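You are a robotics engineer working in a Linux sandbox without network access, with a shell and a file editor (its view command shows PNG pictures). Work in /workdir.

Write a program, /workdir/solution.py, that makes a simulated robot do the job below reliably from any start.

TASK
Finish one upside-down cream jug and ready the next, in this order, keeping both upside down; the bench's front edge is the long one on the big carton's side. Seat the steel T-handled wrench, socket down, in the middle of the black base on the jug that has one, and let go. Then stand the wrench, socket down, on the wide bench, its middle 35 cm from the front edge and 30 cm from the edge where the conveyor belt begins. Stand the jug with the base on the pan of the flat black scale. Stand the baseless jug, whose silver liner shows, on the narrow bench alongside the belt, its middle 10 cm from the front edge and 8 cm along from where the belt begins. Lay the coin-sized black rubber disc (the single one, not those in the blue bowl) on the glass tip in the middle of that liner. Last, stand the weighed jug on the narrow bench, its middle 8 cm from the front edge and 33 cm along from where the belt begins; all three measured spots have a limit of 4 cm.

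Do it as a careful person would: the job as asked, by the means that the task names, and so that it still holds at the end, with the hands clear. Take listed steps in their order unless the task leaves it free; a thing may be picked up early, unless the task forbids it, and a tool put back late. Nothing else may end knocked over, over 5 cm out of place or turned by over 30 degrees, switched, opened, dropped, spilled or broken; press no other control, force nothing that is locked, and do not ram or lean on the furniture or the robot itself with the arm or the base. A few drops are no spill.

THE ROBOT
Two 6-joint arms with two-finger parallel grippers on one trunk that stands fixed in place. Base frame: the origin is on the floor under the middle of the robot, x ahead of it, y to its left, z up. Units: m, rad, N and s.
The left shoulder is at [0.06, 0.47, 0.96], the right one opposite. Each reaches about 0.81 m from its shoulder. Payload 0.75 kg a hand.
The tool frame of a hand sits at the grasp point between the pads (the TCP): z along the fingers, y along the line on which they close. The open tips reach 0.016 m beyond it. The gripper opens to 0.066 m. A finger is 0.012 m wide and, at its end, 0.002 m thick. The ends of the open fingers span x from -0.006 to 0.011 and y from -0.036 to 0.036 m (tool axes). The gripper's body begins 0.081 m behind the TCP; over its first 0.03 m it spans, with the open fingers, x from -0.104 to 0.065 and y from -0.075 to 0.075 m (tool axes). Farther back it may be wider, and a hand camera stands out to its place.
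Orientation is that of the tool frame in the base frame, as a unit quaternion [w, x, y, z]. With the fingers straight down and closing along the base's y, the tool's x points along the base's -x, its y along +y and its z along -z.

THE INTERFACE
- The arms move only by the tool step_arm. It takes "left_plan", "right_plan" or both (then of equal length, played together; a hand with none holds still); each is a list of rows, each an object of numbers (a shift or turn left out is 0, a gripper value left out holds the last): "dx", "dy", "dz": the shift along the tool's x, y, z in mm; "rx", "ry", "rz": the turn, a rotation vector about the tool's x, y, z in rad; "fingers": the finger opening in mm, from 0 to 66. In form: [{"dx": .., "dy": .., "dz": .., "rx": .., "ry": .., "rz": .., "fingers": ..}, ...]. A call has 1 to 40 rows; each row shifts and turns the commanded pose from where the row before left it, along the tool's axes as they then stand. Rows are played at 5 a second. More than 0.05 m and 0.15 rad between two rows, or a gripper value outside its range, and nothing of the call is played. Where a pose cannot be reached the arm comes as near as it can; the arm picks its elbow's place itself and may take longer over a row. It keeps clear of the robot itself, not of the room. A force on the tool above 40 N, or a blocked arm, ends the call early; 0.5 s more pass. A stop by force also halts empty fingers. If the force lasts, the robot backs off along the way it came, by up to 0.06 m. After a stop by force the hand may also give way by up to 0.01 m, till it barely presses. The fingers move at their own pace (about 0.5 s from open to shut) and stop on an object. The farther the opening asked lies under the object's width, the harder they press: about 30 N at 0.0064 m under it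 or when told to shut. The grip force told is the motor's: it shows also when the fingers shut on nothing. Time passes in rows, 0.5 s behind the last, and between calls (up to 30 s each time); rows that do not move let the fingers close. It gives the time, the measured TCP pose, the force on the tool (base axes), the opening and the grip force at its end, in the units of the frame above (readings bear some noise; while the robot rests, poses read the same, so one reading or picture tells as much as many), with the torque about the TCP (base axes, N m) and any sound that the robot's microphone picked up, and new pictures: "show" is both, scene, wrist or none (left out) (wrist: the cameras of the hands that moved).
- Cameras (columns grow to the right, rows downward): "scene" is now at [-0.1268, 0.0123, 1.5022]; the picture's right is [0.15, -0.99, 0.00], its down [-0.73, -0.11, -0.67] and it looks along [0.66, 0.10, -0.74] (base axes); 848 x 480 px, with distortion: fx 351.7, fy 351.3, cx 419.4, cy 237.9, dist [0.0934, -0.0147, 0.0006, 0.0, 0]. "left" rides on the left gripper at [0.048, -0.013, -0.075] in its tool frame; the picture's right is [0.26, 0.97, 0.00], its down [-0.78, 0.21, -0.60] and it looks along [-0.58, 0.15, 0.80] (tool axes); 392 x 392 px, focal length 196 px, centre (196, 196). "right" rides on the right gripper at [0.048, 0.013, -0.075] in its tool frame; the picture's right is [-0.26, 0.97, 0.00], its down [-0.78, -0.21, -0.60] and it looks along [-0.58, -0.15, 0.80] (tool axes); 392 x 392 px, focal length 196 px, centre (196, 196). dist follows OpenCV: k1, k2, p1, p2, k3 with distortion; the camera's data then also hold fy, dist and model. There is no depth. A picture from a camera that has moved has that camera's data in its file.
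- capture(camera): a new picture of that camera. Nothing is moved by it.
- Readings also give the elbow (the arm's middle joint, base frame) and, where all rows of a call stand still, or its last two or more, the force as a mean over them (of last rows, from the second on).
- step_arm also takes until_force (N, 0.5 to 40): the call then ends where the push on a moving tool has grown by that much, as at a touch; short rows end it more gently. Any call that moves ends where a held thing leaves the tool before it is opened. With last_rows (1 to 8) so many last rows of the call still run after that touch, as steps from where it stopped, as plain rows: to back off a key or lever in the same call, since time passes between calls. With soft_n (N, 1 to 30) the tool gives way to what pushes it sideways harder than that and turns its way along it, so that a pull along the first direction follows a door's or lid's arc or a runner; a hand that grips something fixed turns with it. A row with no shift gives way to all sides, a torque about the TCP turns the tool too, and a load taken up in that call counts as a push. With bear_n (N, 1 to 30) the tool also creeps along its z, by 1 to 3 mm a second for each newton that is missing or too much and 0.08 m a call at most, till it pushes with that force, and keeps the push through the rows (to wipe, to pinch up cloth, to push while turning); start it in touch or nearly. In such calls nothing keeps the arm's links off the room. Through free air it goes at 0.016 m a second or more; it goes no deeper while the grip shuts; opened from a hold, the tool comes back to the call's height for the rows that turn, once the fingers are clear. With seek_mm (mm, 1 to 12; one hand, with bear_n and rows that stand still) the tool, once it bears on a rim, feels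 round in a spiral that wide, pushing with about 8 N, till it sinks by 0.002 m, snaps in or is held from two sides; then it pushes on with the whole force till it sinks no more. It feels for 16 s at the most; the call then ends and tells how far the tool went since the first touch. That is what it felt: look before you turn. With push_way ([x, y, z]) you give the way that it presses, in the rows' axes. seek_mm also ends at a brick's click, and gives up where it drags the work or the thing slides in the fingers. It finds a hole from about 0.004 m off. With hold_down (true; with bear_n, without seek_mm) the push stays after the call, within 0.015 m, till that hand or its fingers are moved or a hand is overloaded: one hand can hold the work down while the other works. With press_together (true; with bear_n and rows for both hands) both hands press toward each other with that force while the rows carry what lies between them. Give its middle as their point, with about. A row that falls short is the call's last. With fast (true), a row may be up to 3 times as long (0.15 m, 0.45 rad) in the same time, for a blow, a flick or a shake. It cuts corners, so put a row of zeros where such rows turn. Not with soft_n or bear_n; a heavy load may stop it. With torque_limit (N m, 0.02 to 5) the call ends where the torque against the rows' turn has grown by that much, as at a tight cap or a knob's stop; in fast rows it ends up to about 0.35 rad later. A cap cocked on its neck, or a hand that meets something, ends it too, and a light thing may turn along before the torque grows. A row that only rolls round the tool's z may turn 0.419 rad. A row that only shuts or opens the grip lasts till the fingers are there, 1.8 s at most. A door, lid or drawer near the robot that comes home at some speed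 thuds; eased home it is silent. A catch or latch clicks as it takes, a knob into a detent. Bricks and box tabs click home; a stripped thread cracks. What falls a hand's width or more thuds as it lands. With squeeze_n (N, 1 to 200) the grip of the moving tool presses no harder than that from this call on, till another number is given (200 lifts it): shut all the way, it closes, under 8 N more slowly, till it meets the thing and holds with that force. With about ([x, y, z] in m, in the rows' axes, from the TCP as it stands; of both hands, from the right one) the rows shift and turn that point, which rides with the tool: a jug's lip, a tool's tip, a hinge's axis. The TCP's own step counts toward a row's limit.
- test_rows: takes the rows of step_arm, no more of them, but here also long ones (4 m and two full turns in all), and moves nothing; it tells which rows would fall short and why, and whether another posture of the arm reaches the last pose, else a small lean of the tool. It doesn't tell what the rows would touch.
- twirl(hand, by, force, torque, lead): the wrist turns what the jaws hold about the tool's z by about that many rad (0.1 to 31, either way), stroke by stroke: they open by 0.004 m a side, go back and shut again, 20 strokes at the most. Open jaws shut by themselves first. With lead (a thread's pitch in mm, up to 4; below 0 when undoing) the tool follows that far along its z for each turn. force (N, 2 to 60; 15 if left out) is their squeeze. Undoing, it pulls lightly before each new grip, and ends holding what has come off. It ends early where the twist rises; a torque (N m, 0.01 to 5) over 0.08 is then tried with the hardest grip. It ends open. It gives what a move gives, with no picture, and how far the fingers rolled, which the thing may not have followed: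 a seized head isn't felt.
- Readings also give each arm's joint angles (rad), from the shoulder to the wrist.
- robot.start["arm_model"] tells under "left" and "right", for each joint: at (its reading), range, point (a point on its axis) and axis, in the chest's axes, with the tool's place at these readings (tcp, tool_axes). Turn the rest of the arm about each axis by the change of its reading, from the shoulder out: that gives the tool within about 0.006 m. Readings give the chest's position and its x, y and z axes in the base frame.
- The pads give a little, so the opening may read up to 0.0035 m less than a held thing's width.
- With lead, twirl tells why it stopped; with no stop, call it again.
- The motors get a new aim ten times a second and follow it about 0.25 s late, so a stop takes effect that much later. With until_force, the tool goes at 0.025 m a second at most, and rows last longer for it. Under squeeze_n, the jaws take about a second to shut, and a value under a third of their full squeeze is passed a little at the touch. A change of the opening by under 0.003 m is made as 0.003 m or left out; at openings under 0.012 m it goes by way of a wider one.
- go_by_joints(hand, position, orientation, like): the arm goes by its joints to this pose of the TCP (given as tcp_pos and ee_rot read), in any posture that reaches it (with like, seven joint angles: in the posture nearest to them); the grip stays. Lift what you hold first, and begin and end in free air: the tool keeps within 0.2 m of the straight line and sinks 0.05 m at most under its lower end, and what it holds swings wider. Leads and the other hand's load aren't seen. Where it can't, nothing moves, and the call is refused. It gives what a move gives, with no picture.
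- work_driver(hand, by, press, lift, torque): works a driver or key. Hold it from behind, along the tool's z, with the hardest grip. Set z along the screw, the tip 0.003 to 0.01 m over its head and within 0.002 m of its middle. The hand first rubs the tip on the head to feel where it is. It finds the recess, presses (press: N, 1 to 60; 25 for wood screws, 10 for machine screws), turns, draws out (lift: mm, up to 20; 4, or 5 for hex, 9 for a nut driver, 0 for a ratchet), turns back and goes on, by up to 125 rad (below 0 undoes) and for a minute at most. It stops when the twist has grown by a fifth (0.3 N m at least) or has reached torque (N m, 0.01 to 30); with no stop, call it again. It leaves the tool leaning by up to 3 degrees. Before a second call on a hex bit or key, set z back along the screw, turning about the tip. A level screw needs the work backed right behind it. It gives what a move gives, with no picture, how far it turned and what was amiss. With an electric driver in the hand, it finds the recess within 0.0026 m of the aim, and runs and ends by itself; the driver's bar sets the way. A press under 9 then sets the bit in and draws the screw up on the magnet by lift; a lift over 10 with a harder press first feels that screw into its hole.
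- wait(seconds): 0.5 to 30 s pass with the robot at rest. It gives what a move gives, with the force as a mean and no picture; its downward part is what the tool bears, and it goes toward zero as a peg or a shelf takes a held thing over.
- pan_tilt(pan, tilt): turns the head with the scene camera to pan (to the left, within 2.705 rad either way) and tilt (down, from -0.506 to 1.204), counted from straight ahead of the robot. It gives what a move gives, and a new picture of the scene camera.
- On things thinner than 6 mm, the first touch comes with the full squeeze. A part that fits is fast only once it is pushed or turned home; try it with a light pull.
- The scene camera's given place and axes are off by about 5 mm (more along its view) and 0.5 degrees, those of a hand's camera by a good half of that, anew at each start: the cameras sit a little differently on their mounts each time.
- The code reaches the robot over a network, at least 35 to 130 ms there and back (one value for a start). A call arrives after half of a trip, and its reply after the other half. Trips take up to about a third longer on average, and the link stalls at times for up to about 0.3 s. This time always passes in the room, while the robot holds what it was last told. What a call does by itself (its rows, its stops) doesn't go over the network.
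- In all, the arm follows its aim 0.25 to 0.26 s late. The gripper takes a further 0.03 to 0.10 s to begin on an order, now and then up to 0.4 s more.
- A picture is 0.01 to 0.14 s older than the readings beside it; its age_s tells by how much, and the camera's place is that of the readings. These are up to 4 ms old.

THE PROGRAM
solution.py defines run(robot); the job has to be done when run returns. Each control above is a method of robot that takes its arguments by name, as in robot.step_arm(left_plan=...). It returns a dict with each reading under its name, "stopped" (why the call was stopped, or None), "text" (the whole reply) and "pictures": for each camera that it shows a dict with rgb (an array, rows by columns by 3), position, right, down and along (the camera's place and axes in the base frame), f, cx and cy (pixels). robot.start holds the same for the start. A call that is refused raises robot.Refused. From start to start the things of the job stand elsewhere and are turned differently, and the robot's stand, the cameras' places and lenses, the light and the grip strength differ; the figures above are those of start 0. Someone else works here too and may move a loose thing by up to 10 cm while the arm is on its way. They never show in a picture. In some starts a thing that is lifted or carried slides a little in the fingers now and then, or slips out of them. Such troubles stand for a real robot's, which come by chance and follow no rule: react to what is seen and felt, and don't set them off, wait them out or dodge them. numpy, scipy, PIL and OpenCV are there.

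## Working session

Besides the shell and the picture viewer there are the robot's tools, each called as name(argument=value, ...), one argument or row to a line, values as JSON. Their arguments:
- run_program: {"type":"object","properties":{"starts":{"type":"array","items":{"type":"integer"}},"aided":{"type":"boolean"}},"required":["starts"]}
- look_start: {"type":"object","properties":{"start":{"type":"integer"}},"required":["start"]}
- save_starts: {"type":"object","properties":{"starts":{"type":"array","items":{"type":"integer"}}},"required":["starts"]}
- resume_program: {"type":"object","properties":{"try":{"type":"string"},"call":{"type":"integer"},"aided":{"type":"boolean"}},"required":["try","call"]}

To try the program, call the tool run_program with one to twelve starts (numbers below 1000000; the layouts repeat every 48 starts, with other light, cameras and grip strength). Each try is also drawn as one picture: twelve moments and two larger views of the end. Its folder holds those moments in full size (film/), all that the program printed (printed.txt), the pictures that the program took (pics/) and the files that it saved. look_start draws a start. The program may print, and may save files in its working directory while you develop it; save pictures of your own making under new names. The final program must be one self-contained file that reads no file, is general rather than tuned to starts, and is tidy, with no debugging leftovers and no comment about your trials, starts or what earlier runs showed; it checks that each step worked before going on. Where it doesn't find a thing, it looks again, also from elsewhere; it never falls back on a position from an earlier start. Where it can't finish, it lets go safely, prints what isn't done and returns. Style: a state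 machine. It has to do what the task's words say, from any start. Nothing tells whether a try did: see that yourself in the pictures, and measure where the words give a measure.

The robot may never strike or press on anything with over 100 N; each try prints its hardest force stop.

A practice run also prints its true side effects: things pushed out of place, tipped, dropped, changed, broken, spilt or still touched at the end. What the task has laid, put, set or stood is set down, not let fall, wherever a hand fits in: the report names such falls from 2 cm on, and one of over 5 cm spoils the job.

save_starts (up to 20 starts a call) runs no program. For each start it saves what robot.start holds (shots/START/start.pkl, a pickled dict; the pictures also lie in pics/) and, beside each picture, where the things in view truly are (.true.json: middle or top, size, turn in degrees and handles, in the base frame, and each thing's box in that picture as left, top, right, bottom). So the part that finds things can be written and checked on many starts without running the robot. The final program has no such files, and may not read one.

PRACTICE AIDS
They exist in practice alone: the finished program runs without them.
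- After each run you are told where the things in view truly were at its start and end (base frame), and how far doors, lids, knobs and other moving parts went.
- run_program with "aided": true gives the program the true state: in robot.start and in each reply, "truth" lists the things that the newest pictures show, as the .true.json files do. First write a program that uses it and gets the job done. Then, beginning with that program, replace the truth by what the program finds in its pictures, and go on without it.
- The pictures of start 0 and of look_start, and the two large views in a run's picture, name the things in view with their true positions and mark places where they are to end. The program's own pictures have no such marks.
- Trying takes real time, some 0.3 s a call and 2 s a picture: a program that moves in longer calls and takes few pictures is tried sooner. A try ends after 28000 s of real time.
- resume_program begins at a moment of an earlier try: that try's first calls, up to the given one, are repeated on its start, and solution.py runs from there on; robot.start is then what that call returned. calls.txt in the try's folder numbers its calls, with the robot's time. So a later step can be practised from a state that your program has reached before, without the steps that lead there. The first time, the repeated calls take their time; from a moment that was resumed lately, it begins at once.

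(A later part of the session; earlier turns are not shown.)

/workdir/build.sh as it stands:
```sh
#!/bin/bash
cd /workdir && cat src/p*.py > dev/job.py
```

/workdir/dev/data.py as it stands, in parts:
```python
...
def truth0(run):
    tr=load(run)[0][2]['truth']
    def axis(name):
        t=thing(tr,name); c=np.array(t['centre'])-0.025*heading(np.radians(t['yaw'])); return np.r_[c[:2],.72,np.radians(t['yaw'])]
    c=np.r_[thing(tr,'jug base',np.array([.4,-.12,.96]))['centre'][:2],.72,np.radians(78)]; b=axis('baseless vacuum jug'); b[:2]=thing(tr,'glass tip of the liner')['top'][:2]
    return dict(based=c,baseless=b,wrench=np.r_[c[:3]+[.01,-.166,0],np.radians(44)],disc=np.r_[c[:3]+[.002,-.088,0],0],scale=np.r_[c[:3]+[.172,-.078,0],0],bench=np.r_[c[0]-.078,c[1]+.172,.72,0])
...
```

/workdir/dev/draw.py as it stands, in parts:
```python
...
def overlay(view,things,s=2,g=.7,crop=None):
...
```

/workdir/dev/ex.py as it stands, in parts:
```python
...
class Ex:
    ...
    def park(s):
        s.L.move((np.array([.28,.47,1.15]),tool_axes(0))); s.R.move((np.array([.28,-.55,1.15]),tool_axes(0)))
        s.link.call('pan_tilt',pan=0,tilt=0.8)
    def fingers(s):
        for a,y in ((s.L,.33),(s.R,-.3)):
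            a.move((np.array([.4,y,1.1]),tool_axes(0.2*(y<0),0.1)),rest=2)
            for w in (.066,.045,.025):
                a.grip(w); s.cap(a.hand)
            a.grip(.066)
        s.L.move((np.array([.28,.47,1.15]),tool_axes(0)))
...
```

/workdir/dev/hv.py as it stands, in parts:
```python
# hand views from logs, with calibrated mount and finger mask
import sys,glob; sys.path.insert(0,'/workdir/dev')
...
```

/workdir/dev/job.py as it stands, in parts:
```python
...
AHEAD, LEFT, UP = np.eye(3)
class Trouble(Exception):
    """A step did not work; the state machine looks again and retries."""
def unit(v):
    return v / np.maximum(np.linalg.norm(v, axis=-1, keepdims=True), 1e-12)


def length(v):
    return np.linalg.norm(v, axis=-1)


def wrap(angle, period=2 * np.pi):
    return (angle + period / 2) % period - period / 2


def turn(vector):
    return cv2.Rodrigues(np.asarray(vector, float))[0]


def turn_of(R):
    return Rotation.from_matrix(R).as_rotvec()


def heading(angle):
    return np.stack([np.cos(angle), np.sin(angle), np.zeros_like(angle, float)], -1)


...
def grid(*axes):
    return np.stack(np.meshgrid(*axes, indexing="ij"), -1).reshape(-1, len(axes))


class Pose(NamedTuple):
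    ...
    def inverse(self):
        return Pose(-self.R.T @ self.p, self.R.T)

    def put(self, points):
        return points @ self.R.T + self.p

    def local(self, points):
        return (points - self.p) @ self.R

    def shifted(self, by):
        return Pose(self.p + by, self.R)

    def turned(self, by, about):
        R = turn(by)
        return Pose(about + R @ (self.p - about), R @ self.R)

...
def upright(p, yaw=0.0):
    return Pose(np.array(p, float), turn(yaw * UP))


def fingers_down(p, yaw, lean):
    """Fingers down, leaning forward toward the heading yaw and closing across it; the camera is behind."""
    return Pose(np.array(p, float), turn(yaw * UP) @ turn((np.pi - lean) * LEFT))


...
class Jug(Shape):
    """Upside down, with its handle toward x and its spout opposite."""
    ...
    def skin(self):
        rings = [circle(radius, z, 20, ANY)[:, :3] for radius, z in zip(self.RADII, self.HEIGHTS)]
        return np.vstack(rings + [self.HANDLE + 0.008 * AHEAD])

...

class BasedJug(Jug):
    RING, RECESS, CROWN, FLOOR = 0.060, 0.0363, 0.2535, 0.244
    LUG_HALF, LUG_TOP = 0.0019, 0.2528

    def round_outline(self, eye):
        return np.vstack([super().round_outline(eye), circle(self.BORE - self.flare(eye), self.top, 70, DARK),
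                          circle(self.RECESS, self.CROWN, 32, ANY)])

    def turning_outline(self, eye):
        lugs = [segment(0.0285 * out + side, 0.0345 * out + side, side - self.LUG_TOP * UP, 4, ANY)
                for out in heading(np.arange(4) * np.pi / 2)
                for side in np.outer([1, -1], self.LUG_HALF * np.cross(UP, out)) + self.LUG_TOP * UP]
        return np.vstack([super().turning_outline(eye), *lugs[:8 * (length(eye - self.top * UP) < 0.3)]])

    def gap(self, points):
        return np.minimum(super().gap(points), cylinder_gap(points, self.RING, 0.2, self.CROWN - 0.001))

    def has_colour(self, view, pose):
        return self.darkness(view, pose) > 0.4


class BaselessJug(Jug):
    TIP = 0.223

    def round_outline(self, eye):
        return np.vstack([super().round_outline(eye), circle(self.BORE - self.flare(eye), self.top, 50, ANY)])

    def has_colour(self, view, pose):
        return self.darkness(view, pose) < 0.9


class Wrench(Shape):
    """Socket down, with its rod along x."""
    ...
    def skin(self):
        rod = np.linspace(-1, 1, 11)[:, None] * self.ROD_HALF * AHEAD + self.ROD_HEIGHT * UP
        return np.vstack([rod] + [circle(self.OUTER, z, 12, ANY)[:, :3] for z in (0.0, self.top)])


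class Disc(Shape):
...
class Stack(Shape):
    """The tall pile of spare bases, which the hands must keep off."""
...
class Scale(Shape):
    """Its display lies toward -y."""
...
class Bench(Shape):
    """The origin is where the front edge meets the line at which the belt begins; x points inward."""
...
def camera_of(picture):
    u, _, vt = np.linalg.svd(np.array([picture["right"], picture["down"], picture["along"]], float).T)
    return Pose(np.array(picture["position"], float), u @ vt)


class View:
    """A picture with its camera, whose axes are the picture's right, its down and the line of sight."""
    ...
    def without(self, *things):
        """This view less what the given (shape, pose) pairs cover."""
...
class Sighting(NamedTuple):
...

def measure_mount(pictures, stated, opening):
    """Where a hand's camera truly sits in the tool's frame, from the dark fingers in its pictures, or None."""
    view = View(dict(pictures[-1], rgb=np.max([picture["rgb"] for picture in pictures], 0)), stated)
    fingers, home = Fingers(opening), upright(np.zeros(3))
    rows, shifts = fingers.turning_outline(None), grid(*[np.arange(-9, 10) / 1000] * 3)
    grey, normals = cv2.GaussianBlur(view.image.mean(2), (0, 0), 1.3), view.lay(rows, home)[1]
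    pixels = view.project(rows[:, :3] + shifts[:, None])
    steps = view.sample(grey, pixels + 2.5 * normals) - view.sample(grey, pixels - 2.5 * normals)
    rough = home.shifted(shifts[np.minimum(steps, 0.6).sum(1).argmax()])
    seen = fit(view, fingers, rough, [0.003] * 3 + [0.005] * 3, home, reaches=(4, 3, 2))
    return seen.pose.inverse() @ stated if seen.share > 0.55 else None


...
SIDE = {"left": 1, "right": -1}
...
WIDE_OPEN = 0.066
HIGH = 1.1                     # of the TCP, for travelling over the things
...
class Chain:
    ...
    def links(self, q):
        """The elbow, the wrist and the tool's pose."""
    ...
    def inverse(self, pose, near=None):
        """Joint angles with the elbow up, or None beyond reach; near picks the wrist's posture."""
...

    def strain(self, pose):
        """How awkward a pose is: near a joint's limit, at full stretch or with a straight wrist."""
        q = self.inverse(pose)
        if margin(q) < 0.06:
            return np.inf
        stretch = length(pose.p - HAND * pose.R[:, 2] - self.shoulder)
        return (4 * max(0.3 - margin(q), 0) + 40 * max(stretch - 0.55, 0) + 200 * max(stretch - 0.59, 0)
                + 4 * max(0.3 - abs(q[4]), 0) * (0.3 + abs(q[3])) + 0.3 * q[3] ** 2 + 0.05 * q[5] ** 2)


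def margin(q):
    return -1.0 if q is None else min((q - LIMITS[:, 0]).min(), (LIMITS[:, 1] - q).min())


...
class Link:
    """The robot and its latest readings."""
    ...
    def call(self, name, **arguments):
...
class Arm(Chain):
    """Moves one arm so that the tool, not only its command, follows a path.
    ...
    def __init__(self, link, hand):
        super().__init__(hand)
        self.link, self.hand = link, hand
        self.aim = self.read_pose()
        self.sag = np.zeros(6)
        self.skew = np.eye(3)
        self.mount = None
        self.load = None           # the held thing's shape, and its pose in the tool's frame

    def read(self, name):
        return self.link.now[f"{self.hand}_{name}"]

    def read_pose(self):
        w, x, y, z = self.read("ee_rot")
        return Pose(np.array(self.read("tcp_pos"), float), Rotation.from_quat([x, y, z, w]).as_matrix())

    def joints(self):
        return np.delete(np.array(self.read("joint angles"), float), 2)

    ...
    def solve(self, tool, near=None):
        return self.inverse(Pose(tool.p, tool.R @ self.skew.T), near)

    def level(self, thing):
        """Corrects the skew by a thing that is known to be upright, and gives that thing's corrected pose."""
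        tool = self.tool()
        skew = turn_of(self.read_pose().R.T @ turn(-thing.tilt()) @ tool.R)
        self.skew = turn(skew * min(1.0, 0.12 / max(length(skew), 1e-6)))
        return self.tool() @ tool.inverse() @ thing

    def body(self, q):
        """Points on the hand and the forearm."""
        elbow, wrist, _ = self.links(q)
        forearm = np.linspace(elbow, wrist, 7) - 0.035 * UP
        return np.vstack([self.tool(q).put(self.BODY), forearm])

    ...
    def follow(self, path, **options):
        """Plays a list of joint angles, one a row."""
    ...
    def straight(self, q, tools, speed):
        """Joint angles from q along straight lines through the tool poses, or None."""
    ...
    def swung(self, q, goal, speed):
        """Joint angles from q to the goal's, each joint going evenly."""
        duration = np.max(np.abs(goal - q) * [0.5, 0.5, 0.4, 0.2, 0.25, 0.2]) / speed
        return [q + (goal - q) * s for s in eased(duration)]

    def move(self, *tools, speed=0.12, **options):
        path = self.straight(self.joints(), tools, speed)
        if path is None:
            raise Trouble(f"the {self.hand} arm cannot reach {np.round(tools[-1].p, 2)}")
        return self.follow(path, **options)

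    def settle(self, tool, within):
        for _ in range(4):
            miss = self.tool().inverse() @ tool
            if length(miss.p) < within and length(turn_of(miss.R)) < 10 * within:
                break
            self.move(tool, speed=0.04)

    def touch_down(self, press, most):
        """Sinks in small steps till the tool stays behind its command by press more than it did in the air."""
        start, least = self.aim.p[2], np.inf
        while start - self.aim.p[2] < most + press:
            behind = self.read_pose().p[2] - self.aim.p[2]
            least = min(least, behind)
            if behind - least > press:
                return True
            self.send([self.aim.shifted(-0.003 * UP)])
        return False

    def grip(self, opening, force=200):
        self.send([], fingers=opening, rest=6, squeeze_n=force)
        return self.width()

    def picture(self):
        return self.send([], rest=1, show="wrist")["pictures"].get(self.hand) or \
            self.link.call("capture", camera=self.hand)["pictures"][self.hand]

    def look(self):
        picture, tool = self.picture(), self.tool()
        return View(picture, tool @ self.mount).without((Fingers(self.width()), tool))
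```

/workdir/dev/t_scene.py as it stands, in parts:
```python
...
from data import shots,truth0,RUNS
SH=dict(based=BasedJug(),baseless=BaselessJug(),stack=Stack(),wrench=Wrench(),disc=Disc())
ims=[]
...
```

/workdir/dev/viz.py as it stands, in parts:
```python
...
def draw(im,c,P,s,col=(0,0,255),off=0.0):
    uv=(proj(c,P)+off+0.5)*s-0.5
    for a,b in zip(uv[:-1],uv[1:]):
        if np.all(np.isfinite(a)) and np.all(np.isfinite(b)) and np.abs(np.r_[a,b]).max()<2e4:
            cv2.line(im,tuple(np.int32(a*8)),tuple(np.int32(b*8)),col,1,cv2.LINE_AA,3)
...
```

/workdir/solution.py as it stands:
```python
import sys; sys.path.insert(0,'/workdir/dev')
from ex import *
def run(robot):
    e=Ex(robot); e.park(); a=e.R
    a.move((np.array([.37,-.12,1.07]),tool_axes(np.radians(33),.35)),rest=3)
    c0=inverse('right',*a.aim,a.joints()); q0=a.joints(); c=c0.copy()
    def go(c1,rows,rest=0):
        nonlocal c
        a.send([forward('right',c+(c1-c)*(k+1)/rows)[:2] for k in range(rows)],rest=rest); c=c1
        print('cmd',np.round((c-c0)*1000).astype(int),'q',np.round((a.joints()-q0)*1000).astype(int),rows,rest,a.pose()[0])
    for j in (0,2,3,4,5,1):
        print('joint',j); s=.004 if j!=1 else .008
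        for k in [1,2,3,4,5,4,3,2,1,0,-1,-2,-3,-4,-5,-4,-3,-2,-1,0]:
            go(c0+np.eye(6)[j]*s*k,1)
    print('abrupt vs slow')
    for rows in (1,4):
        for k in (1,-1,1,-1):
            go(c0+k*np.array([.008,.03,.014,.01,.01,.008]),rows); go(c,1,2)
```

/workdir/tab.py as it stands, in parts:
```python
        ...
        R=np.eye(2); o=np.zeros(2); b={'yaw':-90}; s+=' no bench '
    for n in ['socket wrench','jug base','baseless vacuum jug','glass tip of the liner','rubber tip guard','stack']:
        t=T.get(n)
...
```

```bash
cd /workdir && python3 - <<'E'
s=open('src/p3_arm.py').read()
i=s.index('    def strain(self, pose):'); j=s.index('def margin(q)')
s=s[:i].rstrip()+'\n\n\n'+s[j:]
s=s.replace('''    def level(self, thing):''','''    def strain(self, tool):
        """How awkward a pose is: near a joint's limit, at full stretch or with a straight wrist."""
        q = self.solve(tool)
        if margin(q) < 0.06:
            return np.inf
        stretch = length(self.links(q)[1] - self.shoulder)
        return (4 * max(0.3 - margin(q), 0) + 20 * max(stretch - 0.54, 0) + 200 * max(stretch - 0.585, 0)
                + 4 * max(0.3 - abs(q[4]), 0) * (0.3 + abs(q[3])) + 0.3 * q[3] ** 2 + 0.05 * q[5] ** 2)

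    def level(self, thing):''')
s=s.replace('''        self.load = None ''','''        self.offset = np.zeros(3)  # where this hand finds things, less where the head finds them
        self.load = None ''').replace("# the held thing's shape, and its pose in the tool's frame","# what it holds")
open('src/p3_arm.py','w').write(s)
E
cat > src/p4_holds.py <<'E'


# ---------------------------------------------------------------- ways of holding the things

class Hold(NamedTuple):
    tool: Pose       # in the thing's frame
    opening: float   # of the fingers on the way in and out
    widths: tuple    # least and most that they may read when shut on it
    cost: float
    force: float = 200.0


class Load(NamedTuple):
    name: str
    hold: Hold
    pose: Pose       # in the tool's frame
    origin: Pose     # where it was taken


def backed(tool, distance):
    return tool.shifted(-distance * tool.R[:, 2])


def pinch(point, yaw, lean):
    """Fingers down with the middle of their tips at the point."""
    tool = fingers_down(point, yaw, lean)
    return tool.shifted(-tool.R @ [0.004, 0.0, 0.016])


def wrench_holds():
    """On the rod: from above at its middle, or from the side next to the socket."""
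    for yaw in (0.0, np.pi):
        for lean in (0.15, 0.35, 0.55):
            tool = fingers_down(Wrench.ROD_HEIGHT * UP, yaw, lean)
            yield Hold(tool.shifted(-tool.R @ [0.002, 0.0, 0.002]), 0.034, (0.004, 0.012), 2 * abs(lean - 0.35))
        for side, slant, lean in grid([1, -1], np.linspace(-0.45, 0.45, 7), [0.8, 0.9, 1.0, 1.1, 1.2]):
            rod, z = heading(yaw), fingers_down(np.zeros(3), yaw + side * np.pi / 2 + slant, lean).R[:, 2]
            y = unit(np.cross(z, rod))
            tool = Pose(0.053 * rod + Wrench.ROD_HEIGHT * UP, np.column_stack([np.cross(y, z), y, z]))
            yield Hold(tool, 0.04, (0.004, 0.012), 2 + abs(slant) + 2 * abs(lean - 1.0))


def rim_holds(radius, depth, azimuths, opening, widths):
    """Across a ring or a wall, the fingers leaning along it."""
    for azimuth, side, lean in grid(azimuths, [1, -1], [0.0, 0.15, 0.3, 0.45, 0.6]):
        tool = pinch(radius * heading(azimuth) + depth * UP, azimuth + side * np.pi / 2, lean)
        yield Hold(tool, opening, widths, 3 * (lean - 0.15) ** 2)


def disc_holds():
    for yaw, lean in grid(np.arange(24) * np.pi / 12, [0.1, 0.25, 0.4, 0.55]):
        yield Hold(pinch(0.003 * UP, yaw, lean), 0.046, (0.007, 0.031), 3 * (lean - 0.2) ** 2, 12.0)


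HOLDS = {
    "wrench": list(wrench_holds()),
    "based": list(rim_holds(0.048, BasedJug.FLOOR + 0.003, [np.pi / 4 + k * np.pi / 2 + d for k in range(4)
                                                             for d in (-0.3, 0.0, 0.3)], 0.044, (0.017, 0.027))),
    "baseless": list(rim_holds(0.074, Jug.top - 0.03, np.arange(1, 16) * np.pi / 8, 0.036, (0.0012, 0.008))),
    "disc": list(disc_holds()),
}
E
cat > src/p5_cell.py <<'E'


# ---------------------------------------------------------------- looking and handling

SHAPES = {"based": BasedJug(), "baseless": BaselessJug(), "stack": Stack(), "wrench": Wrench(), "disc": Disc(),
          "scale": Scale()}
BENCH_HEIGHT = 0.72
GAZES = [(0.0, 0.8), (0.25, 0.7), (-0.25, 0.9)]
LOOKOUTS = [("right", 0.22, -0.3), ("right", 0.2, -0.12), ("right", 0.2, -0.48), ("left", 0.25, 0.1), ("left", 0.3, 0.32)]
HEAD_SPREAD = [0.02, 0.02, 0.015, 0.005, 0.005, 0.1]
HAND_SPREAD = [0.02, 0.02, 0.015, 0.04, 0.04, 0.06]
CLOSE_SPREAD = [0.006, 0.006, 0.004, 0.008, 0.008, 0.02]
LOAD_SPREAD = [0.006, 0.006, 0.006, 0.1, 0.1, 0.05]


class Cell:
    """The robot at the bench: where the things are, and how they are found, taken and set down.

    Poses are kept as the head's camera finds them; each arm adds its own offset."""

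    def __init__(self, robot):
        self.link = Link(robot)
        self.arms = {hand: Arm(self.link, hand) for hand in SIDE}
        self.bench = None
        self.things = {}

    # ---- the head's camera

    def head_views(self):
        """Pictures from one gaze after another, each brought in line with the bench."""
        for pan, tilt in GAZES:
            view = View(self.link.call("pan_tilt", pan=pan, tilt=tilt)["pictures"]["scene"])
            near, extent = (self.bench, (0.03, 0.03, 0)) if self.bench else (upright((0.33, 0, BENCH_HEIGHT)), (0.2, 0.32, 0))
            seen = find(view, Bench(), near, extent, [0.02, 0.02, 0.0005, 0.002, 0.002, 0.05])
            if seen:
                self.bench = self.bench or upright(seen.pose.p, seen.pose.yaw())
                view.pose = self.bench @ upright(seen.pose.p, seen.pose.yaw()).inverse() @ view.pose
                yield view

    def unblocked(self, view, name, pose, offset=0.0):
        """The view less the things that stand nearer to its camera than the named one would at the pose."""
        def distance(key, at):
            return length(at.put(SHAPES[key].top * UP) - view.pose.p)

        others = {key: at.shifted(offset) for key, at in self.things.items() if key != name}
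        return view.without(*[(SHAPES[key], at) for key, at in others.items()
                              if SHAPES[key].top > 0.05 and distance(key, at) < distance(name, pose)])

    def spot_in(self, view, name, near, extent, yaw_known):
        """A sighting in the head's picture, slid along the line of sight to the height of near."""
        shape = SHAPES[name]
        seen = find(self.unblocked(view, name, near), shape, near, (*extent, 0), HEAD_SPREAD, yaw_known, 2 if yaw_known else 5)
        if not seen or seen.share < 0.55:
            return None
        middle, eye = seen.pose.put(shape.top / 2 * UP), view.pose.p
        middle = eye + (middle - eye) * (near.p[2] + shape.top / 2 - eye[2]) / (middle[2] - eye[2])
        return seen._replace(pose=upright(middle - shape.top / 2 * UP, seen.pose.yaw()))

    def spot(self, view, name):
        """Looks where the thing was left, and then all over the bench."""
        known, places = self.things.pop(name, None), []
        if known:
            places.append((known, (0.03, 0.03), True))
        if name == "wrench" and "based" in self.things:
            places.append((self.things["based"].shifted(BasedJug.FLOOR * UP), (0.02, 0.02), False))
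        if name == "based" and "scale" in self.things:
            places.append((self.pan(), (0.04, 0.04), False))
        places.append((self.bench @ upright((0.24, 0.0, 0.0)), (0.24, 0.56), False))
        for place in places:
            seen = self.spot_in(view, name, *place)
            if seen:
                self.things[name] = seen.pose
                return True
        return False

    def survey(self, *needed):
        """Finds the tall things and the needed ones anew; what the head misses, the hands look for."""
        self.park()
        missing = [name for name in SHAPES if name in needed or SHAPES[name].top > 0.05]
        for view in self.head_views():
            missing = [name for name in missing if not self.spot(view, name)]
            if not set(missing) & set(needed):
                return
        if not self.bench:
            raise Trouble("the bench is not in sight")
        for name in set(missing) & set(needed):
            self.hunt(name)

    def pan(self):
        return self.things["scale"] @ upright(Scale.middle + Scale.top * UP)

    # ---- the hands' cameras

    def calibrate(self, arm):
        """Measures the camera's mount against the fingers, which are held up before the wall for it."""
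        pictures = []
        for yaw, lean in ((0.0, 1.05), (-0.3, 0.9), (0.3, 1.2), (-0.6, 1.1)):
            self.travel(arm, fingers_down((0.38, 0.5 * SIDE[arm.hand], 1.2), yaw * SIDE[arm.hand], lean), WIDE_OPEN)
            pictures.append(arm.picture())
            if len(pictures) > 1:
                arm.mount = measure_mount(pictures[-2:], arm.read_pose().inverse() @ camera_of(pictures[-1]), arm.width())
                if arm.mount:
                    return
        raise Trouble(f"the {arm.hand} camera does not show the fingers")

    def vantage(self, arm, tool, point, distance):
        """A pose like the tool's from which the point shows above the fingers."""
        for lean, d in grid([0.0, 0.15, 0.3], distance * np.array([1, 0.85, 0.7])):
            toward = unit(np.cross(tool.R[:, 2], (point - arm.shoulder) * [1, 1, 0]))
            R = turn(lean * toward) @ tool.R
            pose = Pose(point - R @ (arm.mount.p + d * np.array([-0.17, 0.0, 1.0])), R)
            if arm.strain(pose) < 4 and self.room(arm, arm.solve(pose)) > 0.015:
                return pose
        return backed(tool, 0.09)

    def hunt(self, name):
        """Looks for a thing from above, from one place after another."""
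        for hand, *place in LOOKOUTS:
            arm = self.arms[hand]
            near = (self.bench @ upright((*place, 0.0))).shifted(arm.offset)
            self.park(but=arm)
            self.travel(arm, self.vantage(arm, fingers_down(near.p + 0.3 * UP, -0.3 * SIDE[hand], 0.15), near.p, 0.46), WIDE_OPEN)
            view = self.unblocked(arm.look(), name, near, arm.offset)
            seen = find(view, SHAPES[name], near, (0.15, 0.15, 0), HAND_SPREAD, yaw_known=False, most=5)
            if seen and seen.share > 0.55:
                pose = arm.level(seen.pose)
                self.things[name] = upright((*(pose.p - arm.offset)[:2], BENCH_HEIGHT), pose.yaw())
                return
        raise Trouble(f"the {name} is not to be found")

    def measure(self, arm, name, near, extent, view=None):
        """The pose of a standing thing as the hand finds it."""
        shape, view = SHAPES[name], self.unblocked(view or arm.look(), name, near, arm.offset)
        if arm.load:
            view = view.without((SHAPES[arm.load.name], arm.tool() @ arm.load.pose))
        spread = np.array(HAND_SPREAD if extent > 0.02 else CLOSE_SPREAD)
        if shape.top < 0.01:
            spread[3:5] = 0.002
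        seen = find(view, shape, near, (extent, extent, min(extent, 0.01)), spread, most=3 if extent > 0.02 else 1)
        if not seen:
            raise Trouble(f"the {name} is not where it was")
        if extent > 0.02:
            return arm.level(seen.pose)
        return seen.pose.turned(-seen.pose.tilt(), seen.pose.put(shape.top * UP))

    def check_load(self, arm, view=None):
        """Makes sure that the hand still holds its load, and measures how that sits in the fingers."""
        view, shape, (least, most) = view or arm.look(), SHAPES[arm.load.name], arm.load.hold.widths
        if not least <= arm.width() <= most:
            raise Trouble(f"the {arm.load.name} has slipped from the fingers")
        if shape.top > 0.01:
            pose = arm.tool() @ arm.load.pose
            seen = max((fit(view, shape, pose, LOAD_SPREAD, reaches=reaches)
                        for reaches in ((4, 2.5, 2, 1.5), (16, 12, 8, 6, 4, 2.5, 2, 1.5))), key=Sighting.merit)
            if seen.share > 0.4 and seen.count > 25:
                arm.load = arm.load._replace(pose=arm.tool().inverse() @ seen.pose)

    # ---- getting about

    def clearance(self, points, but=()):
        rooms = [SHAPES[name].room(pose.local(points)).min() for name, pose in self.things.items() if name not in but]
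        return min([*rooms, points[:, 2].min() - BENCH_HEIGHT + 0.01])

    def room(self, arm, q, but=()):
        """The least distance of the arm, its fingers and its load from the things and the bench."""
        tool = arm.tool(q)
        tips = tool.put(grid([0.004], [-0.04, 0.0, 0.04], [0.016, -0.03]))
        if arm.load:
            tips = np.vstack([tips, (tool @ arm.load.pose).put(SHAPES[arm.load.name].skin())])
            but = (*but, arm.load.name)
        return self.clearance(np.vstack([arm.body(q), tips]) - arm.offset, but)

    def raised(self, arm, tool, height):
        """The pose lifted to a height, and drawn toward the shoulder as far as the reach makes it needful."""
        inward = unit((arm.shoulder - tool.p) * [1, 1, 0])
        poses = [tool.shifted(max(height - tool.p[2], 0) * UP + d * inward) for d in np.arange(0, 0.21, 0.03)]
        return next((pose for pose in poses if arm.strain(pose) < 4), tool)

    def travel(self, arm, goal, fingers=None):
        """Goes to a pose in free air, over the things if they are in the way."""
        start, now, routes = arm.joints(), arm.tool(), []
        speed = 0.16 if arm.load else 0.25
        for out, home in ((0, 0), (0, HIGH), (HIGH, 0), (HIGH, HIGH), (HIGH + 0.08, HIGH + 0.08)):
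            first = arm.straight(start, [self.raised(arm, now, out)], speed) if out > now.p[2] else [start]
            over = arm.solve(self.raised(arm, goal, home))
            if first is None or margin(over) < 0.01:
                continue
            last = arm.straight(over, [goal], speed) if home > goal.p[2] else [over]
            if last is None:
                continue
            path = first + arm.swung(first[-1], over, speed) + last
            rooms = np.array([self.room(arm, q) for q in path])
            wanted = min(0.035, rooms[0] - 0.003, rooms[-1] - 0.003)
            routes.append((max(wanted - rooms.min(), 0), len(routes), path))
            if rooms.min() >= wanted:
                break
        if not routes or min(routes)[0] > 0.025:
            raise Trouble(f"the {arm.hand} arm has no free way")
        arm.follow(min(routes)[2], fingers=fingers)

    def park(self, but=None):
        for arm in self.arms.values():
            rest = fingers_down((0.28, 0.52 * SIDE[arm.hand], 1.15), 0.0, 0.1)
            if arm is not but and length(arm.tool().p - rest.p) > 0.04:
                self.travel(arm, rest, WIDE_OPEN)

    # ---- taking and setting down

    def choose(self, name, goals):
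        """The arm, hold and goal that suit best, or None. The goals come as (pose, cost)."""
        pose, options = self.things[name], []
        for arm in self.arms.values():
            for hold in HOLDS[name]:
                tool = pose.shifted(arm.offset) @ hold.tool
                cost = hold.cost + arm.strain(tool)
                if cost < 12:
                    cost += 0.3 * arm.strain(backed(tool, 0.07)) + 0.3 * arm.strain(tool.shifted(0.04 * UP))
                if cost < 12:
                    cost += self.crowding(arm, tool, name)
                    options.append((cost, arm, hold))
        best, choice = 25.0, None
        for cost, arm, hold in sorted(options, key=lambda option: option[0]):
            for goal, extra in goals:
                if cost + extra < best:
                    tool = goal.shifted(arm.offset) @ hold.tool
                    total = cost + extra + arm.strain(tool) + 0.3 * arm.strain(tool.shifted(0.04 * UP))
                    if total < best:
                        total += 0.3 * arm.strain(backed(tool, 0.06)) + self.crowding(arm, tool, name)
                    if total < best:
                        best, choice = total, (arm, hold, goal)
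        return choice

    def crowding(self, arm, tool, name):
        room = self.clearance(arm.body(arm.solve(tool)) - arm.offset, (name,))
        return np.inf if room < 0.006 else 100 * max(0.035 - room, 0)

    def take(self, arm, name, hold):
        shape, pose = SHAPES[name], self.things[name].shifted(arm.offset)
        self.park(but=arm)
        distance = 0.27 if shape.top > 0.1 else 0.22
        self.travel(arm, self.vantage(arm, pose @ hold.tool, pose.put(shape.top * UP), distance), WIDE_OPEN)
        pose = self.measure(arm, name, pose, 0.04)
        arm.offset = pose.p - self.things[name].p
        arm.move(backed(pose @ hold.tool, 0.06))
        pose = self.measure(arm, name, pose, 0.012)
        tool = pose @ hold.tool
        arm.move(backed(tool, 0.04), fingers=hold.opening)
        arm.settle(backed(tool, 0.04), 0.003)
        arm.move(backed(tool, 0.006), speed=0.05)
        arm.settle(tool, 0.002)
        held = arm.tool().inverse() @ pose
        width = arm.grip(0.0, hold.force)
        if not hold.widths[0] <= width <= hold.widths[1]:
            raise Trouble(f"the fingers did not shut on the {name} as they should")
        arm.load = Load(name, hold, held.shifted((hold.tool.inverse().p - held.p) * LEFT), pose)

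    def holding(self, arm, pose):
        """The tool's pose that puts the load at the given one."""
        return pose @ arm.load.pose.inverse()

    def lift(self, arm, height):
        pose = arm.load.origin.shifted(height * UP)
        arm.move(self.holding(arm, pose), speed=0.05)
        self.check_load(arm)
        arm.move(self.holding(arm, pose), speed=0.05)

    def glide(self, arm, goal, height):
        """Carries the load upright and in a straight line, at the given level of its foot."""
        start = arm.tool() @ arm.load.pose
        yaw, by = start.yaw(), wrap(goal.yaw() - start.yaw())
        way = [upright((*(start.p + (goal.p - start.p) * s)[:2], height), yaw + by * s) for s in np.linspace(0, 1, 6)[1:]]
        arm.move(*[self.holding(arm, pose) for pose in way], speed=0.08)

    def set_down(self, arm, goal):
        for height in (0.02, 0.012):
            self.check_load(arm)
            arm.move(self.holding(arm, goal.shifted(height * UP)), speed=0.04)
        if not arm.touch_down(0.008 if SHAPES[arm.load.name].top > 0.1 else 0.005, 0.04):
            raise Trouble(f"nothing is under the {arm.load.name}")
        self.release(arm)

    def release(self, arm):
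        """Opens the fingers and draws them back the way they came."""
        load, tool = arm.load, arm.tool()
        pose = tool @ load.pose
        arm.grip(load.hold.opening)
        arm.load = None
        self.things[load.name] = upright(pose.p - arm.offset, pose.yaw())
        arm.move(backed(tool, 0.02), speed=0.04)
        arm.move(backed(tool, 0.06))
E
cat > src/p6_job.py <<'E'


# ---------------------------------------------------------------- the job

WRENCH_SPOT, BASELESS_SPOT, WEIGHED_SPOT = (0.35, 0.30), (0.10, -0.08), (0.08, -0.33)
NEAR_ENOUGH = 0.02
MOST_TRIES = 6


class Job(Cell):
    """Each state looks whether its step is done. If so it names the next state, else it acts and looks again."""

    STEPS = {
        "prepare": "getting ready",
        "seat_wrench": "seating the wrench in the base",
        "stand_wrench": "standing the wrench on the wide bench",
        "weigh_jug": "standing the jug with the base on the scale",
        "stand_baseless": "standing the baseless jug on the narrow bench",
        "lay_disc": "laying the disc on the glass tip",
        "stand_weighed": "standing the weighed jug on the narrow bench",
    }

    def run(self):
        state, tries = "prepare", dict.fromkeys(self.STEPS, 0)
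        while state in self.STEPS and tries[state] < MOST_TRIES:
            tries[state] += 1
            try:
                state = getattr(self, state)()
            except Trouble as trouble:
                print(f"Trouble while {self.STEPS[state]}: {trouble}.")
                self.let_go()
        if state == "done":
            print("The job is done.")
        else:
            self.let_go()
            print("Not done: " + "; ".join(list(self.STEPS.values())[list(self.STEPS).index(state):]) + ".")

    # ---- the states

    def prepare(self):
        for arm in self.arms.values():
            if not arm.mount:
                self.calibrate(arm)
        return "seat_wrench"

    def seat_wrench(self):
        self.survey("based", "wrench")
        jug, wrench = self.things["based"], self.things["wrench"]
        seats = [jug @ upright(BasedJug.FLOOR * UP, np.pi / 4 + k * np.pi / 2) for k in range(4)]
        goals = [(seat, 0.3 * abs(wrap(seat.yaw() - wrench.yaw())) + self.onward_strain(seat)) for seat in seats]
        arm, hold, seat = self.plan("wrench", goals)
        self.take(arm, "wrench", hold)
        self.lift(arm, 0.03)
        self.insert(arm, jug.inverse() @ seat)
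        return "stand_wrench"

    def stand_wrench(self):
        self.survey("wrench")
        if self.stands_on("wrench", self.spot_pose(WRENCH_SPOT)):
            return "weigh_jug"
        arm, hold, goal = self.plan("wrench", self.goals("wrench", self.spot_pose(WRENCH_SPOT)))
        self.take(arm, "wrench", hold)
        self.lift(arm, 0.035)
        goal = goal.shifted(arm.offset)
        self.travel(arm, self.holding(arm, goal.shifted(0.04 * UP)))
        self.set_down(arm, goal)
        return "stand_wrench"

    def weigh_jug(self):
        self.survey("based", "scale")
        if self.stands_on("based", self.pan()):
            return "stand_baseless"
        self.shift_jug("based", self.pan())
        return "weigh_jug"

    def stand_baseless(self):
        self.survey("baseless")
        if self.stands_on("baseless", self.spot_pose(BASELESS_SPOT)):
            return "lay_disc"
        self.shift_jug("baseless", self.spot_pose(BASELESS_SPOT))
        return "stand_baseless"

    def lay_disc(self):
        self.survey("baseless", "disc")
        tip = self.things["baseless"].put(BaselessJug.TIP * UP)
        arm, hold, goal = self.plan("disc", [(upright(tip, yaw), 0.5 * abs(yaw)) for yaw in np.linspace(-1.5, 1.5, 13)])
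        self.take(arm, "disc", hold)
        self.lift(arm, 0.03)
        jug = self.things["baseless"].shifted(arm.offset)
        self.travel(arm, self.vantage(arm, self.holding(arm, goal.shifted(arm.offset)), jug.put(Jug.top * UP), 0.25))
        jug = self.measure(arm, "baseless", jug, 0.04)
        for height in (0.045, 0.015):
            self.check_load(arm)
            arm.move(self.holding(arm, upright(jug.put((BaselessJug.TIP + height) * UP), goal.yaw())), speed=0.08)
            jug = self.measure(arm, "baseless", jug, 0.012)
        arm.settle(self.holding(arm, upright(jug.put((BaselessJug.TIP + 0.003) * UP), goal.yaw())), 0.002)
        self.release(arm)
        del self.things["disc"]
        return "stand_weighed"

    def stand_weighed(self):
        self.survey("based")
        if self.stands_on("based", self.spot_pose(WEIGHED_SPOT)):
            return "done"
        self.shift_jug("based", self.spot_pose(WEIGHED_SPOT))
        return "stand_weighed"

    # ---- their parts

    def spot_pose(self, spot):
        return self.bench @ upright((*spot, 0.0))

    def middle_of(self, name, place):
        """The point of a thing that belongs over the place: on the pan, that is the jug's axis."""
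        return SHAPES[name].middle if place.p[2] < BENCH_HEIGHT + 0.005 else np.zeros(3)

    def stands_on(self, name, place):
        miss = self.things[name].put(self.middle_of(name, place)) - place.p
        return length(miss[:2]) < NEAR_ENOUGH and abs(miss[2]) < 0.05

    def goals(self, name, place):
        """The poses that put a thing on a place, each with what it costs in turning and in crowding."""
        shape, start, goals = SHAPES[name], self.things[name], []
        for by in np.linspace(-1.8, 1.8, 19):
            goal = upright(place.p, start.yaw() + by) @ upright(-self.middle_of(name, place))
            shares = np.linspace(0.25, 1, 4) if isinstance(shape, Jug) else [1.0]
            room = min(self.clearance(upright(start.p + (goal.p - start.p) * s + 0.03 * UP, start.yaw() + by * s)
                                      .put(shape.skin()), (name,)) for s in shares)
            if room > 0.002:
                goals.append((goal, 0.6 * abs(by) + 150 * max(0.025 - room, 0)))
        return goals

    def onward_strain(self, seat):
        """How hard it would be for the left hand to take the wrench from this seat."""
        return min(6.0, *(self.arms["left"].strain(seat @ hold.tool) + hold.cost for hold in HOLDS["wrench"]))

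    def plan(self, name, goals):
        choice = self.choose(name, goals)
        if not choice:
            raise Trouble(f"no hand can take the {name} where it has to go")
        return choice

    def shift_jug(self, name, place):
        arm, hold, goal = self.plan(name, self.goals(name, place))
        self.take(arm, name, hold)
        goal = goal.shifted(arm.offset)
        height = max(goal.p[2], arm.load.origin.p[2]) + 0.018
        self.lift(arm, height - arm.load.origin.p[2])
        self.glide(arm, goal, height)
        self.set_down(arm, goal)

    def insert(self, arm, seat):
        """Steers the held wrench into the base, whose seat is given in the jug's frame, and lets it go."""
        jug, rim = self.things["based"].shifted(arm.offset), BasedJug.CROWN - BasedJug.FLOOR
        self.travel(arm, self.holding(arm, jug @ seat @ upright((0.0, 0.0, 0.07))))
        view = arm.look()
        self.check_load(arm, view)
        jug = self.measure(arm, "based", jug, 0.04, view)
        arm.move(self.holding(arm, jug @ seat @ upright((0.0, 0.0, 0.03))), speed=0.06)
        for attempt in range(24):
            view = arm.look()
            self.check_load(arm, view)
            jug = self.measure(arm, "based", jug, 0.004, view)
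            miss = ((jug @ seat).inverse() @ arm.tool() @ arm.load.pose).p
            if miss[2] < rim - 0.003:
                arm.touch_down(0.004, 0.012)
                return self.release(arm)
            aside = 0.0007 * heading(2.4 * attempt) * (attempt > 6)
            over, inside = (self.holding(arm, jug @ seat @ upright(aside + z * UP)) for z in (rim + 0.004, rim - 0.006))
            if miss[2] > rim + 0.008 or length(miss[:2]) > 0.003:
                arm.move(arm.tool().shifted(max(rim + 0.004 - miss[2], 0) * UP), over, speed=0.03)
            else:
                arm.move(arm.tool().shifted(max(rim + 0.004 - miss[2], 0) * UP), over, inside, speed=0.015)
        raise Trouble("the wrench does not go into the base")

    def let_go(self):
        """Puts back what a hand still holds, and frees the hands."""
        for arm in self.arms.values():
            try:
                if arm.load and arm.load.hold.widths[0] <= arm.width():
                    origin = arm.load.origin
                    if isinstance(SHAPES[arm.load.name], Jug):
                        self.glide(arm, origin, max((arm.tool() @ arm.load.pose).p[2], origin.p[2] + 0.02))
                    else:
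                        self.travel(arm, self.holding(arm, origin.shifted(0.04 * UP)))
                    self.set_down(arm, origin)
            except Trouble as trouble:
                print(f"Trouble while putting back: {trouble}.")
            try:
                if arm.load or arm.tool().p[2] < HIGH:
                    arm.grip(max(arm.width(), 0.044))
                    arm.load = None
                    arm.move(backed(arm.tool(), 0.05), speed=0.06)
            except Trouble as trouble:
                print(f"Trouble while letting go: {trouble}.")


def run(robot):
    Job(robot).run()
E
cat > dev/stub.py <<'E'
import sys, os, time, traceback
sys.path.insert(0,'/workdir/dev')
import importlib, job, rec, draw
import numpy as np, cv2
from job import *
def instrument(R):
    np.set_printoptions(linewidth=200,suppress=True,precision=1)
    os.makedirs('ov',exist_ok=True)
    NAMES={'BasedJug':'based vacuum jug','BaselessJug':'baseless vacuum jug','Wrench':'socket wrench','Disc':'rubber tip guard'}
    depth=[0]; cnt=[0]
    def log(tag,view,shape,seen,near):
        n=type(shape).__name__; hand=view.rgb.shape[1]<500
        print(f'  #{R.n} {tag} {"H" if hand else "S"} {n}', 'NONE near' if not seen else f'{seen.share:.2f}/{seen.count}',(seen.pose if seen else near).p*1000,'' if not seen else f'yaw {np.degrees(seen.pose.yaw()):.1f} tilt {np.degrees(seen.pose.tilt()[:2])} d {(seen.pose.put(shape.top*UP)-near.put(shape.top*UP))*1000}')
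        if n!='Bench' or not seen:
            cnt[0]+=1; cv2.imwrite(f'ov/{R.n:03d}_{cnt[0]:03d}_{n}.jpg',draw.overlay(view,[(shape,seen.pose if seen else near)],2))
    f0,fit0=job.find,job.fit
    def find(view,shape,near,*a,**k):
        depth[0]+=1; s=f0(view,shape,near,*a,**k); depth[0]-=1; log('find',view,shape,s,near); return s
    def fit(view,shape,pose,*a,**k):
        s=fit0(view,shape,pose,*a,**k)
        if not depth[0] and len(k.get('reaches',()))!=8: log('fit',view,shape,s,pose)
        return s
    job.find,job.fit=find,fit
    def truth():
        out=[]
        for t in R.truth or []:
            if t['name'] in NAMES.values() and 'centre' in t and t['centre'][0]<.8: out.append(f"{t['name'][:8]} {np.array(t['centre'])*1000} y{t['yaw']:.0f} t{t['tilt']} z{t['foot_top_z'][0]}")
        return '; '.join(out)
    def trace(cls,name,show=None):
        f=getattr(cls,name)
        def g(self,*a,**k):
            t=time.process_time(); n=R.n
            if show is None: print(f'#{R.n} {name} t={R.last.get("clock")}',truth() if name in Job.STEPS else '')
            r=f(self,*a,**k)
            if show: print(f'  #{n}-{R.n} {name}',show(self,a,r),f'cpu {time.process_time()-t:.1f}')
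            return r
        setattr(cls,name,g)
    for s in list(Job.STEPS)+['let_go']: trace(Job,s)
    def choice(s,a,r):
        if not r: return None
        arm,h,g=r; T=s.things[a[0]]@h.tool
        return f'{arm.hand} z {T.R[:,2].round(2).tolist()} p {T.p*1000} q {np.degrees(arm.solve(T))} dyaw {np.degrees(wrap(g.yaw()-s.things[a[0]].yaw())):.0f} q {np.degrees(arm.solve(g@h.tool))}'
    trace(Cell,'choose',choice)
    trace(Cell,'take',lambda s,a,r:f'w {a[0].width()*1000:.1f} off {a[0].offset*1000} skew {np.degrees(turn_of(a[0].skew))} held-nominal {(a[2].tool@a[0].load.pose).put(a[2].tool.p)*1000-a[2].tool.p*1000}')
    trace(Cell,'check_load',lambda s,a,r:f'w {a[0].width()*1000:.1f} '+truth())
    trace(Arm,'touch_down',lambda s,a,r:f'{r} lag {(s.read_pose().p-s.aim.p)*1000} F {s.read("wrist_force")}')
    trace(Cell,'calibrate',lambda s,a,r:a[0].mount.p*1000)
def run(robot):
    sys.stdout=open('out.txt','w',buffering=1)
    R=rec.Rec(robot); instrument(R)
    try: job.run(R)
    except Exception: traceback.print_exc(file=sys.stdout)
    print('calls',R.n,'clock',R.last.get('clock'))
    sys.stdout=sys.__stdout__
    print(''.join(l for l in open('out.txt') if l[0] not in ' #')[-700:])
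E
cp dev/stub.py solution.py; ./build.sh; python3 -c "
import sys,time; sys.path.insert(0,'dev'); t=time.time(); import job; print(time.time()-t,{k:len(v) for k,v in job.HOLDS.items()})"
```

```text
0.40703678131103516 {'wrench': 146, 'based': 120, 'baseless': 150, 'disc': 96}
```

run_program(
  starts=[4],
  aided=true,
)

```text
start 4: the program ran to its end; ended at 301 s after 159 calls; force stops 0; side effects: none; picture: runs/014_start4/film.png
truly, at the start (base frame, m): socket wrench middle [0.388, -0.288, 0.756], turned -136.0 degrees; jug base middle [0.378, -0.122, 0.96], turned 78.0 degrees; based vacuum jug middle [0.383, -0.098, 0.841], turned 78.0 degrees; baseless vacuum jug middle [0.454, 0.11, 0.841], turned 180.0 degrees; rubber tip guard middle [0.38, -0.21, 0.724], turned -90.0 degrees; glass tip of the liner top [0.479, 0.11, 0.943], turned 60.0 degrees; jug base middle [0.459, -0.45, 0.896], turned -52.0 degrees; jug base middle [0.461, -0.45, 0.878], turned 80.0 degrees; jug base middle [0.461, -0.45, 0.86], turned -171.0 degrees; jug base middle [0.46, -0.45, 0.842], turned 35.0 degrees; jug lid middle [0.379, -0.119, 0.729], turned to 0.0 degrees (shut 0.0, open 70.0); jug base middle [0.461, -0.45, 0.824], turned 156.0 degrees; jug base middle [0.46, -0.45, 0.806], turned 62.0 degrees; jug lid middle [0.476, 0.11, 0.729], turned to 0.0 degrees (shut 0.0, open 70.0)
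truly, at the end (base frame, m): socket wrench middle [0.409, -0.274, 0.756], turned -147.0 degrees; jug base middle [0.378, -0.122, 0.96], turned 78.0 degrees; end bench top [0.73, 0.8, 0.72], turned -90.0 degrees; based vacuum jug middle [0.383, -0.098, 0.841], turned 78.0 degrees; baseless vacuum jug middle [0.454, 0.11, 0.841], turned 180.0 degrees; rubber tip guard middle [0.38, -0.21, 0.724], turned -90.0 degrees; glass tip of the liner top [0.479, 0.11, 0.943], turned 60.0 degrees; jug base middle [0.459, -0.45, 0.896], turned -52.0 degrees; jug base middle [0.461, -0.45, 0.878], turned 80.0 degrees; jug base middle [0.461, -0.45, 0.86], turned -171.0 degrees; jug base middle [0.46, -0.45, 0.842], turned 35.0 degrees; jug base middle [0.461, -0.45, 0.824], turned 156.0 degrees; jug base middle [0.46, -0.45, 0.806], turned 62.0 degrees; jug base middle [0.46, -0.45, 0.788], turned -36.0 degrees; jug base middle [0.459, -0.45, 0.77], turned 9.0 degrees; jug base middle [0.46, -0.449, 0.752], turned 172.0 degrees
truly, parts that move: jug lid turns from 0 (shut) to 70 (open) degrees: 0 at the start, 0 to 0 on the way, 0 at the end; jug lid turns from 0 (shut) to 70 (open) degrees: 0 at the start, 0 to 0 on the way, 0 at the end; jug lid turns from 0 (shut) to 70 (open) degrees: 0 at the start, 0 to 0 on the way, 0 at the end; kitchen scale tare button slides from 0 (shut) to 2 (open) mm: -0 at the start, -0 to -0 on the way, -0 at the end
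ere it was.
Trouble while seating the wrench in the base: the based is not where it was.
Trouble while seating the wrench in the base: the based is not where it was.
Trouble while seating the wrench in the base: the right arm cannot reach [ 0.4 -0.3  0.8].
Trouble while seating the wrench in the base: the based is not where it was.
Trouble while seating the wrench in the base: the right arm cannot reach [ 0.4 -0.3  0.8].
Not done: seating the wrench in the base; standing the wrench on the wide bench; standing the jug with the base on the scale; standing the baseless jug on the narrow bench; laying the disc on the glass tip; standing the weighed jug on the narrow bench.
calls 159 clock 300.8
```

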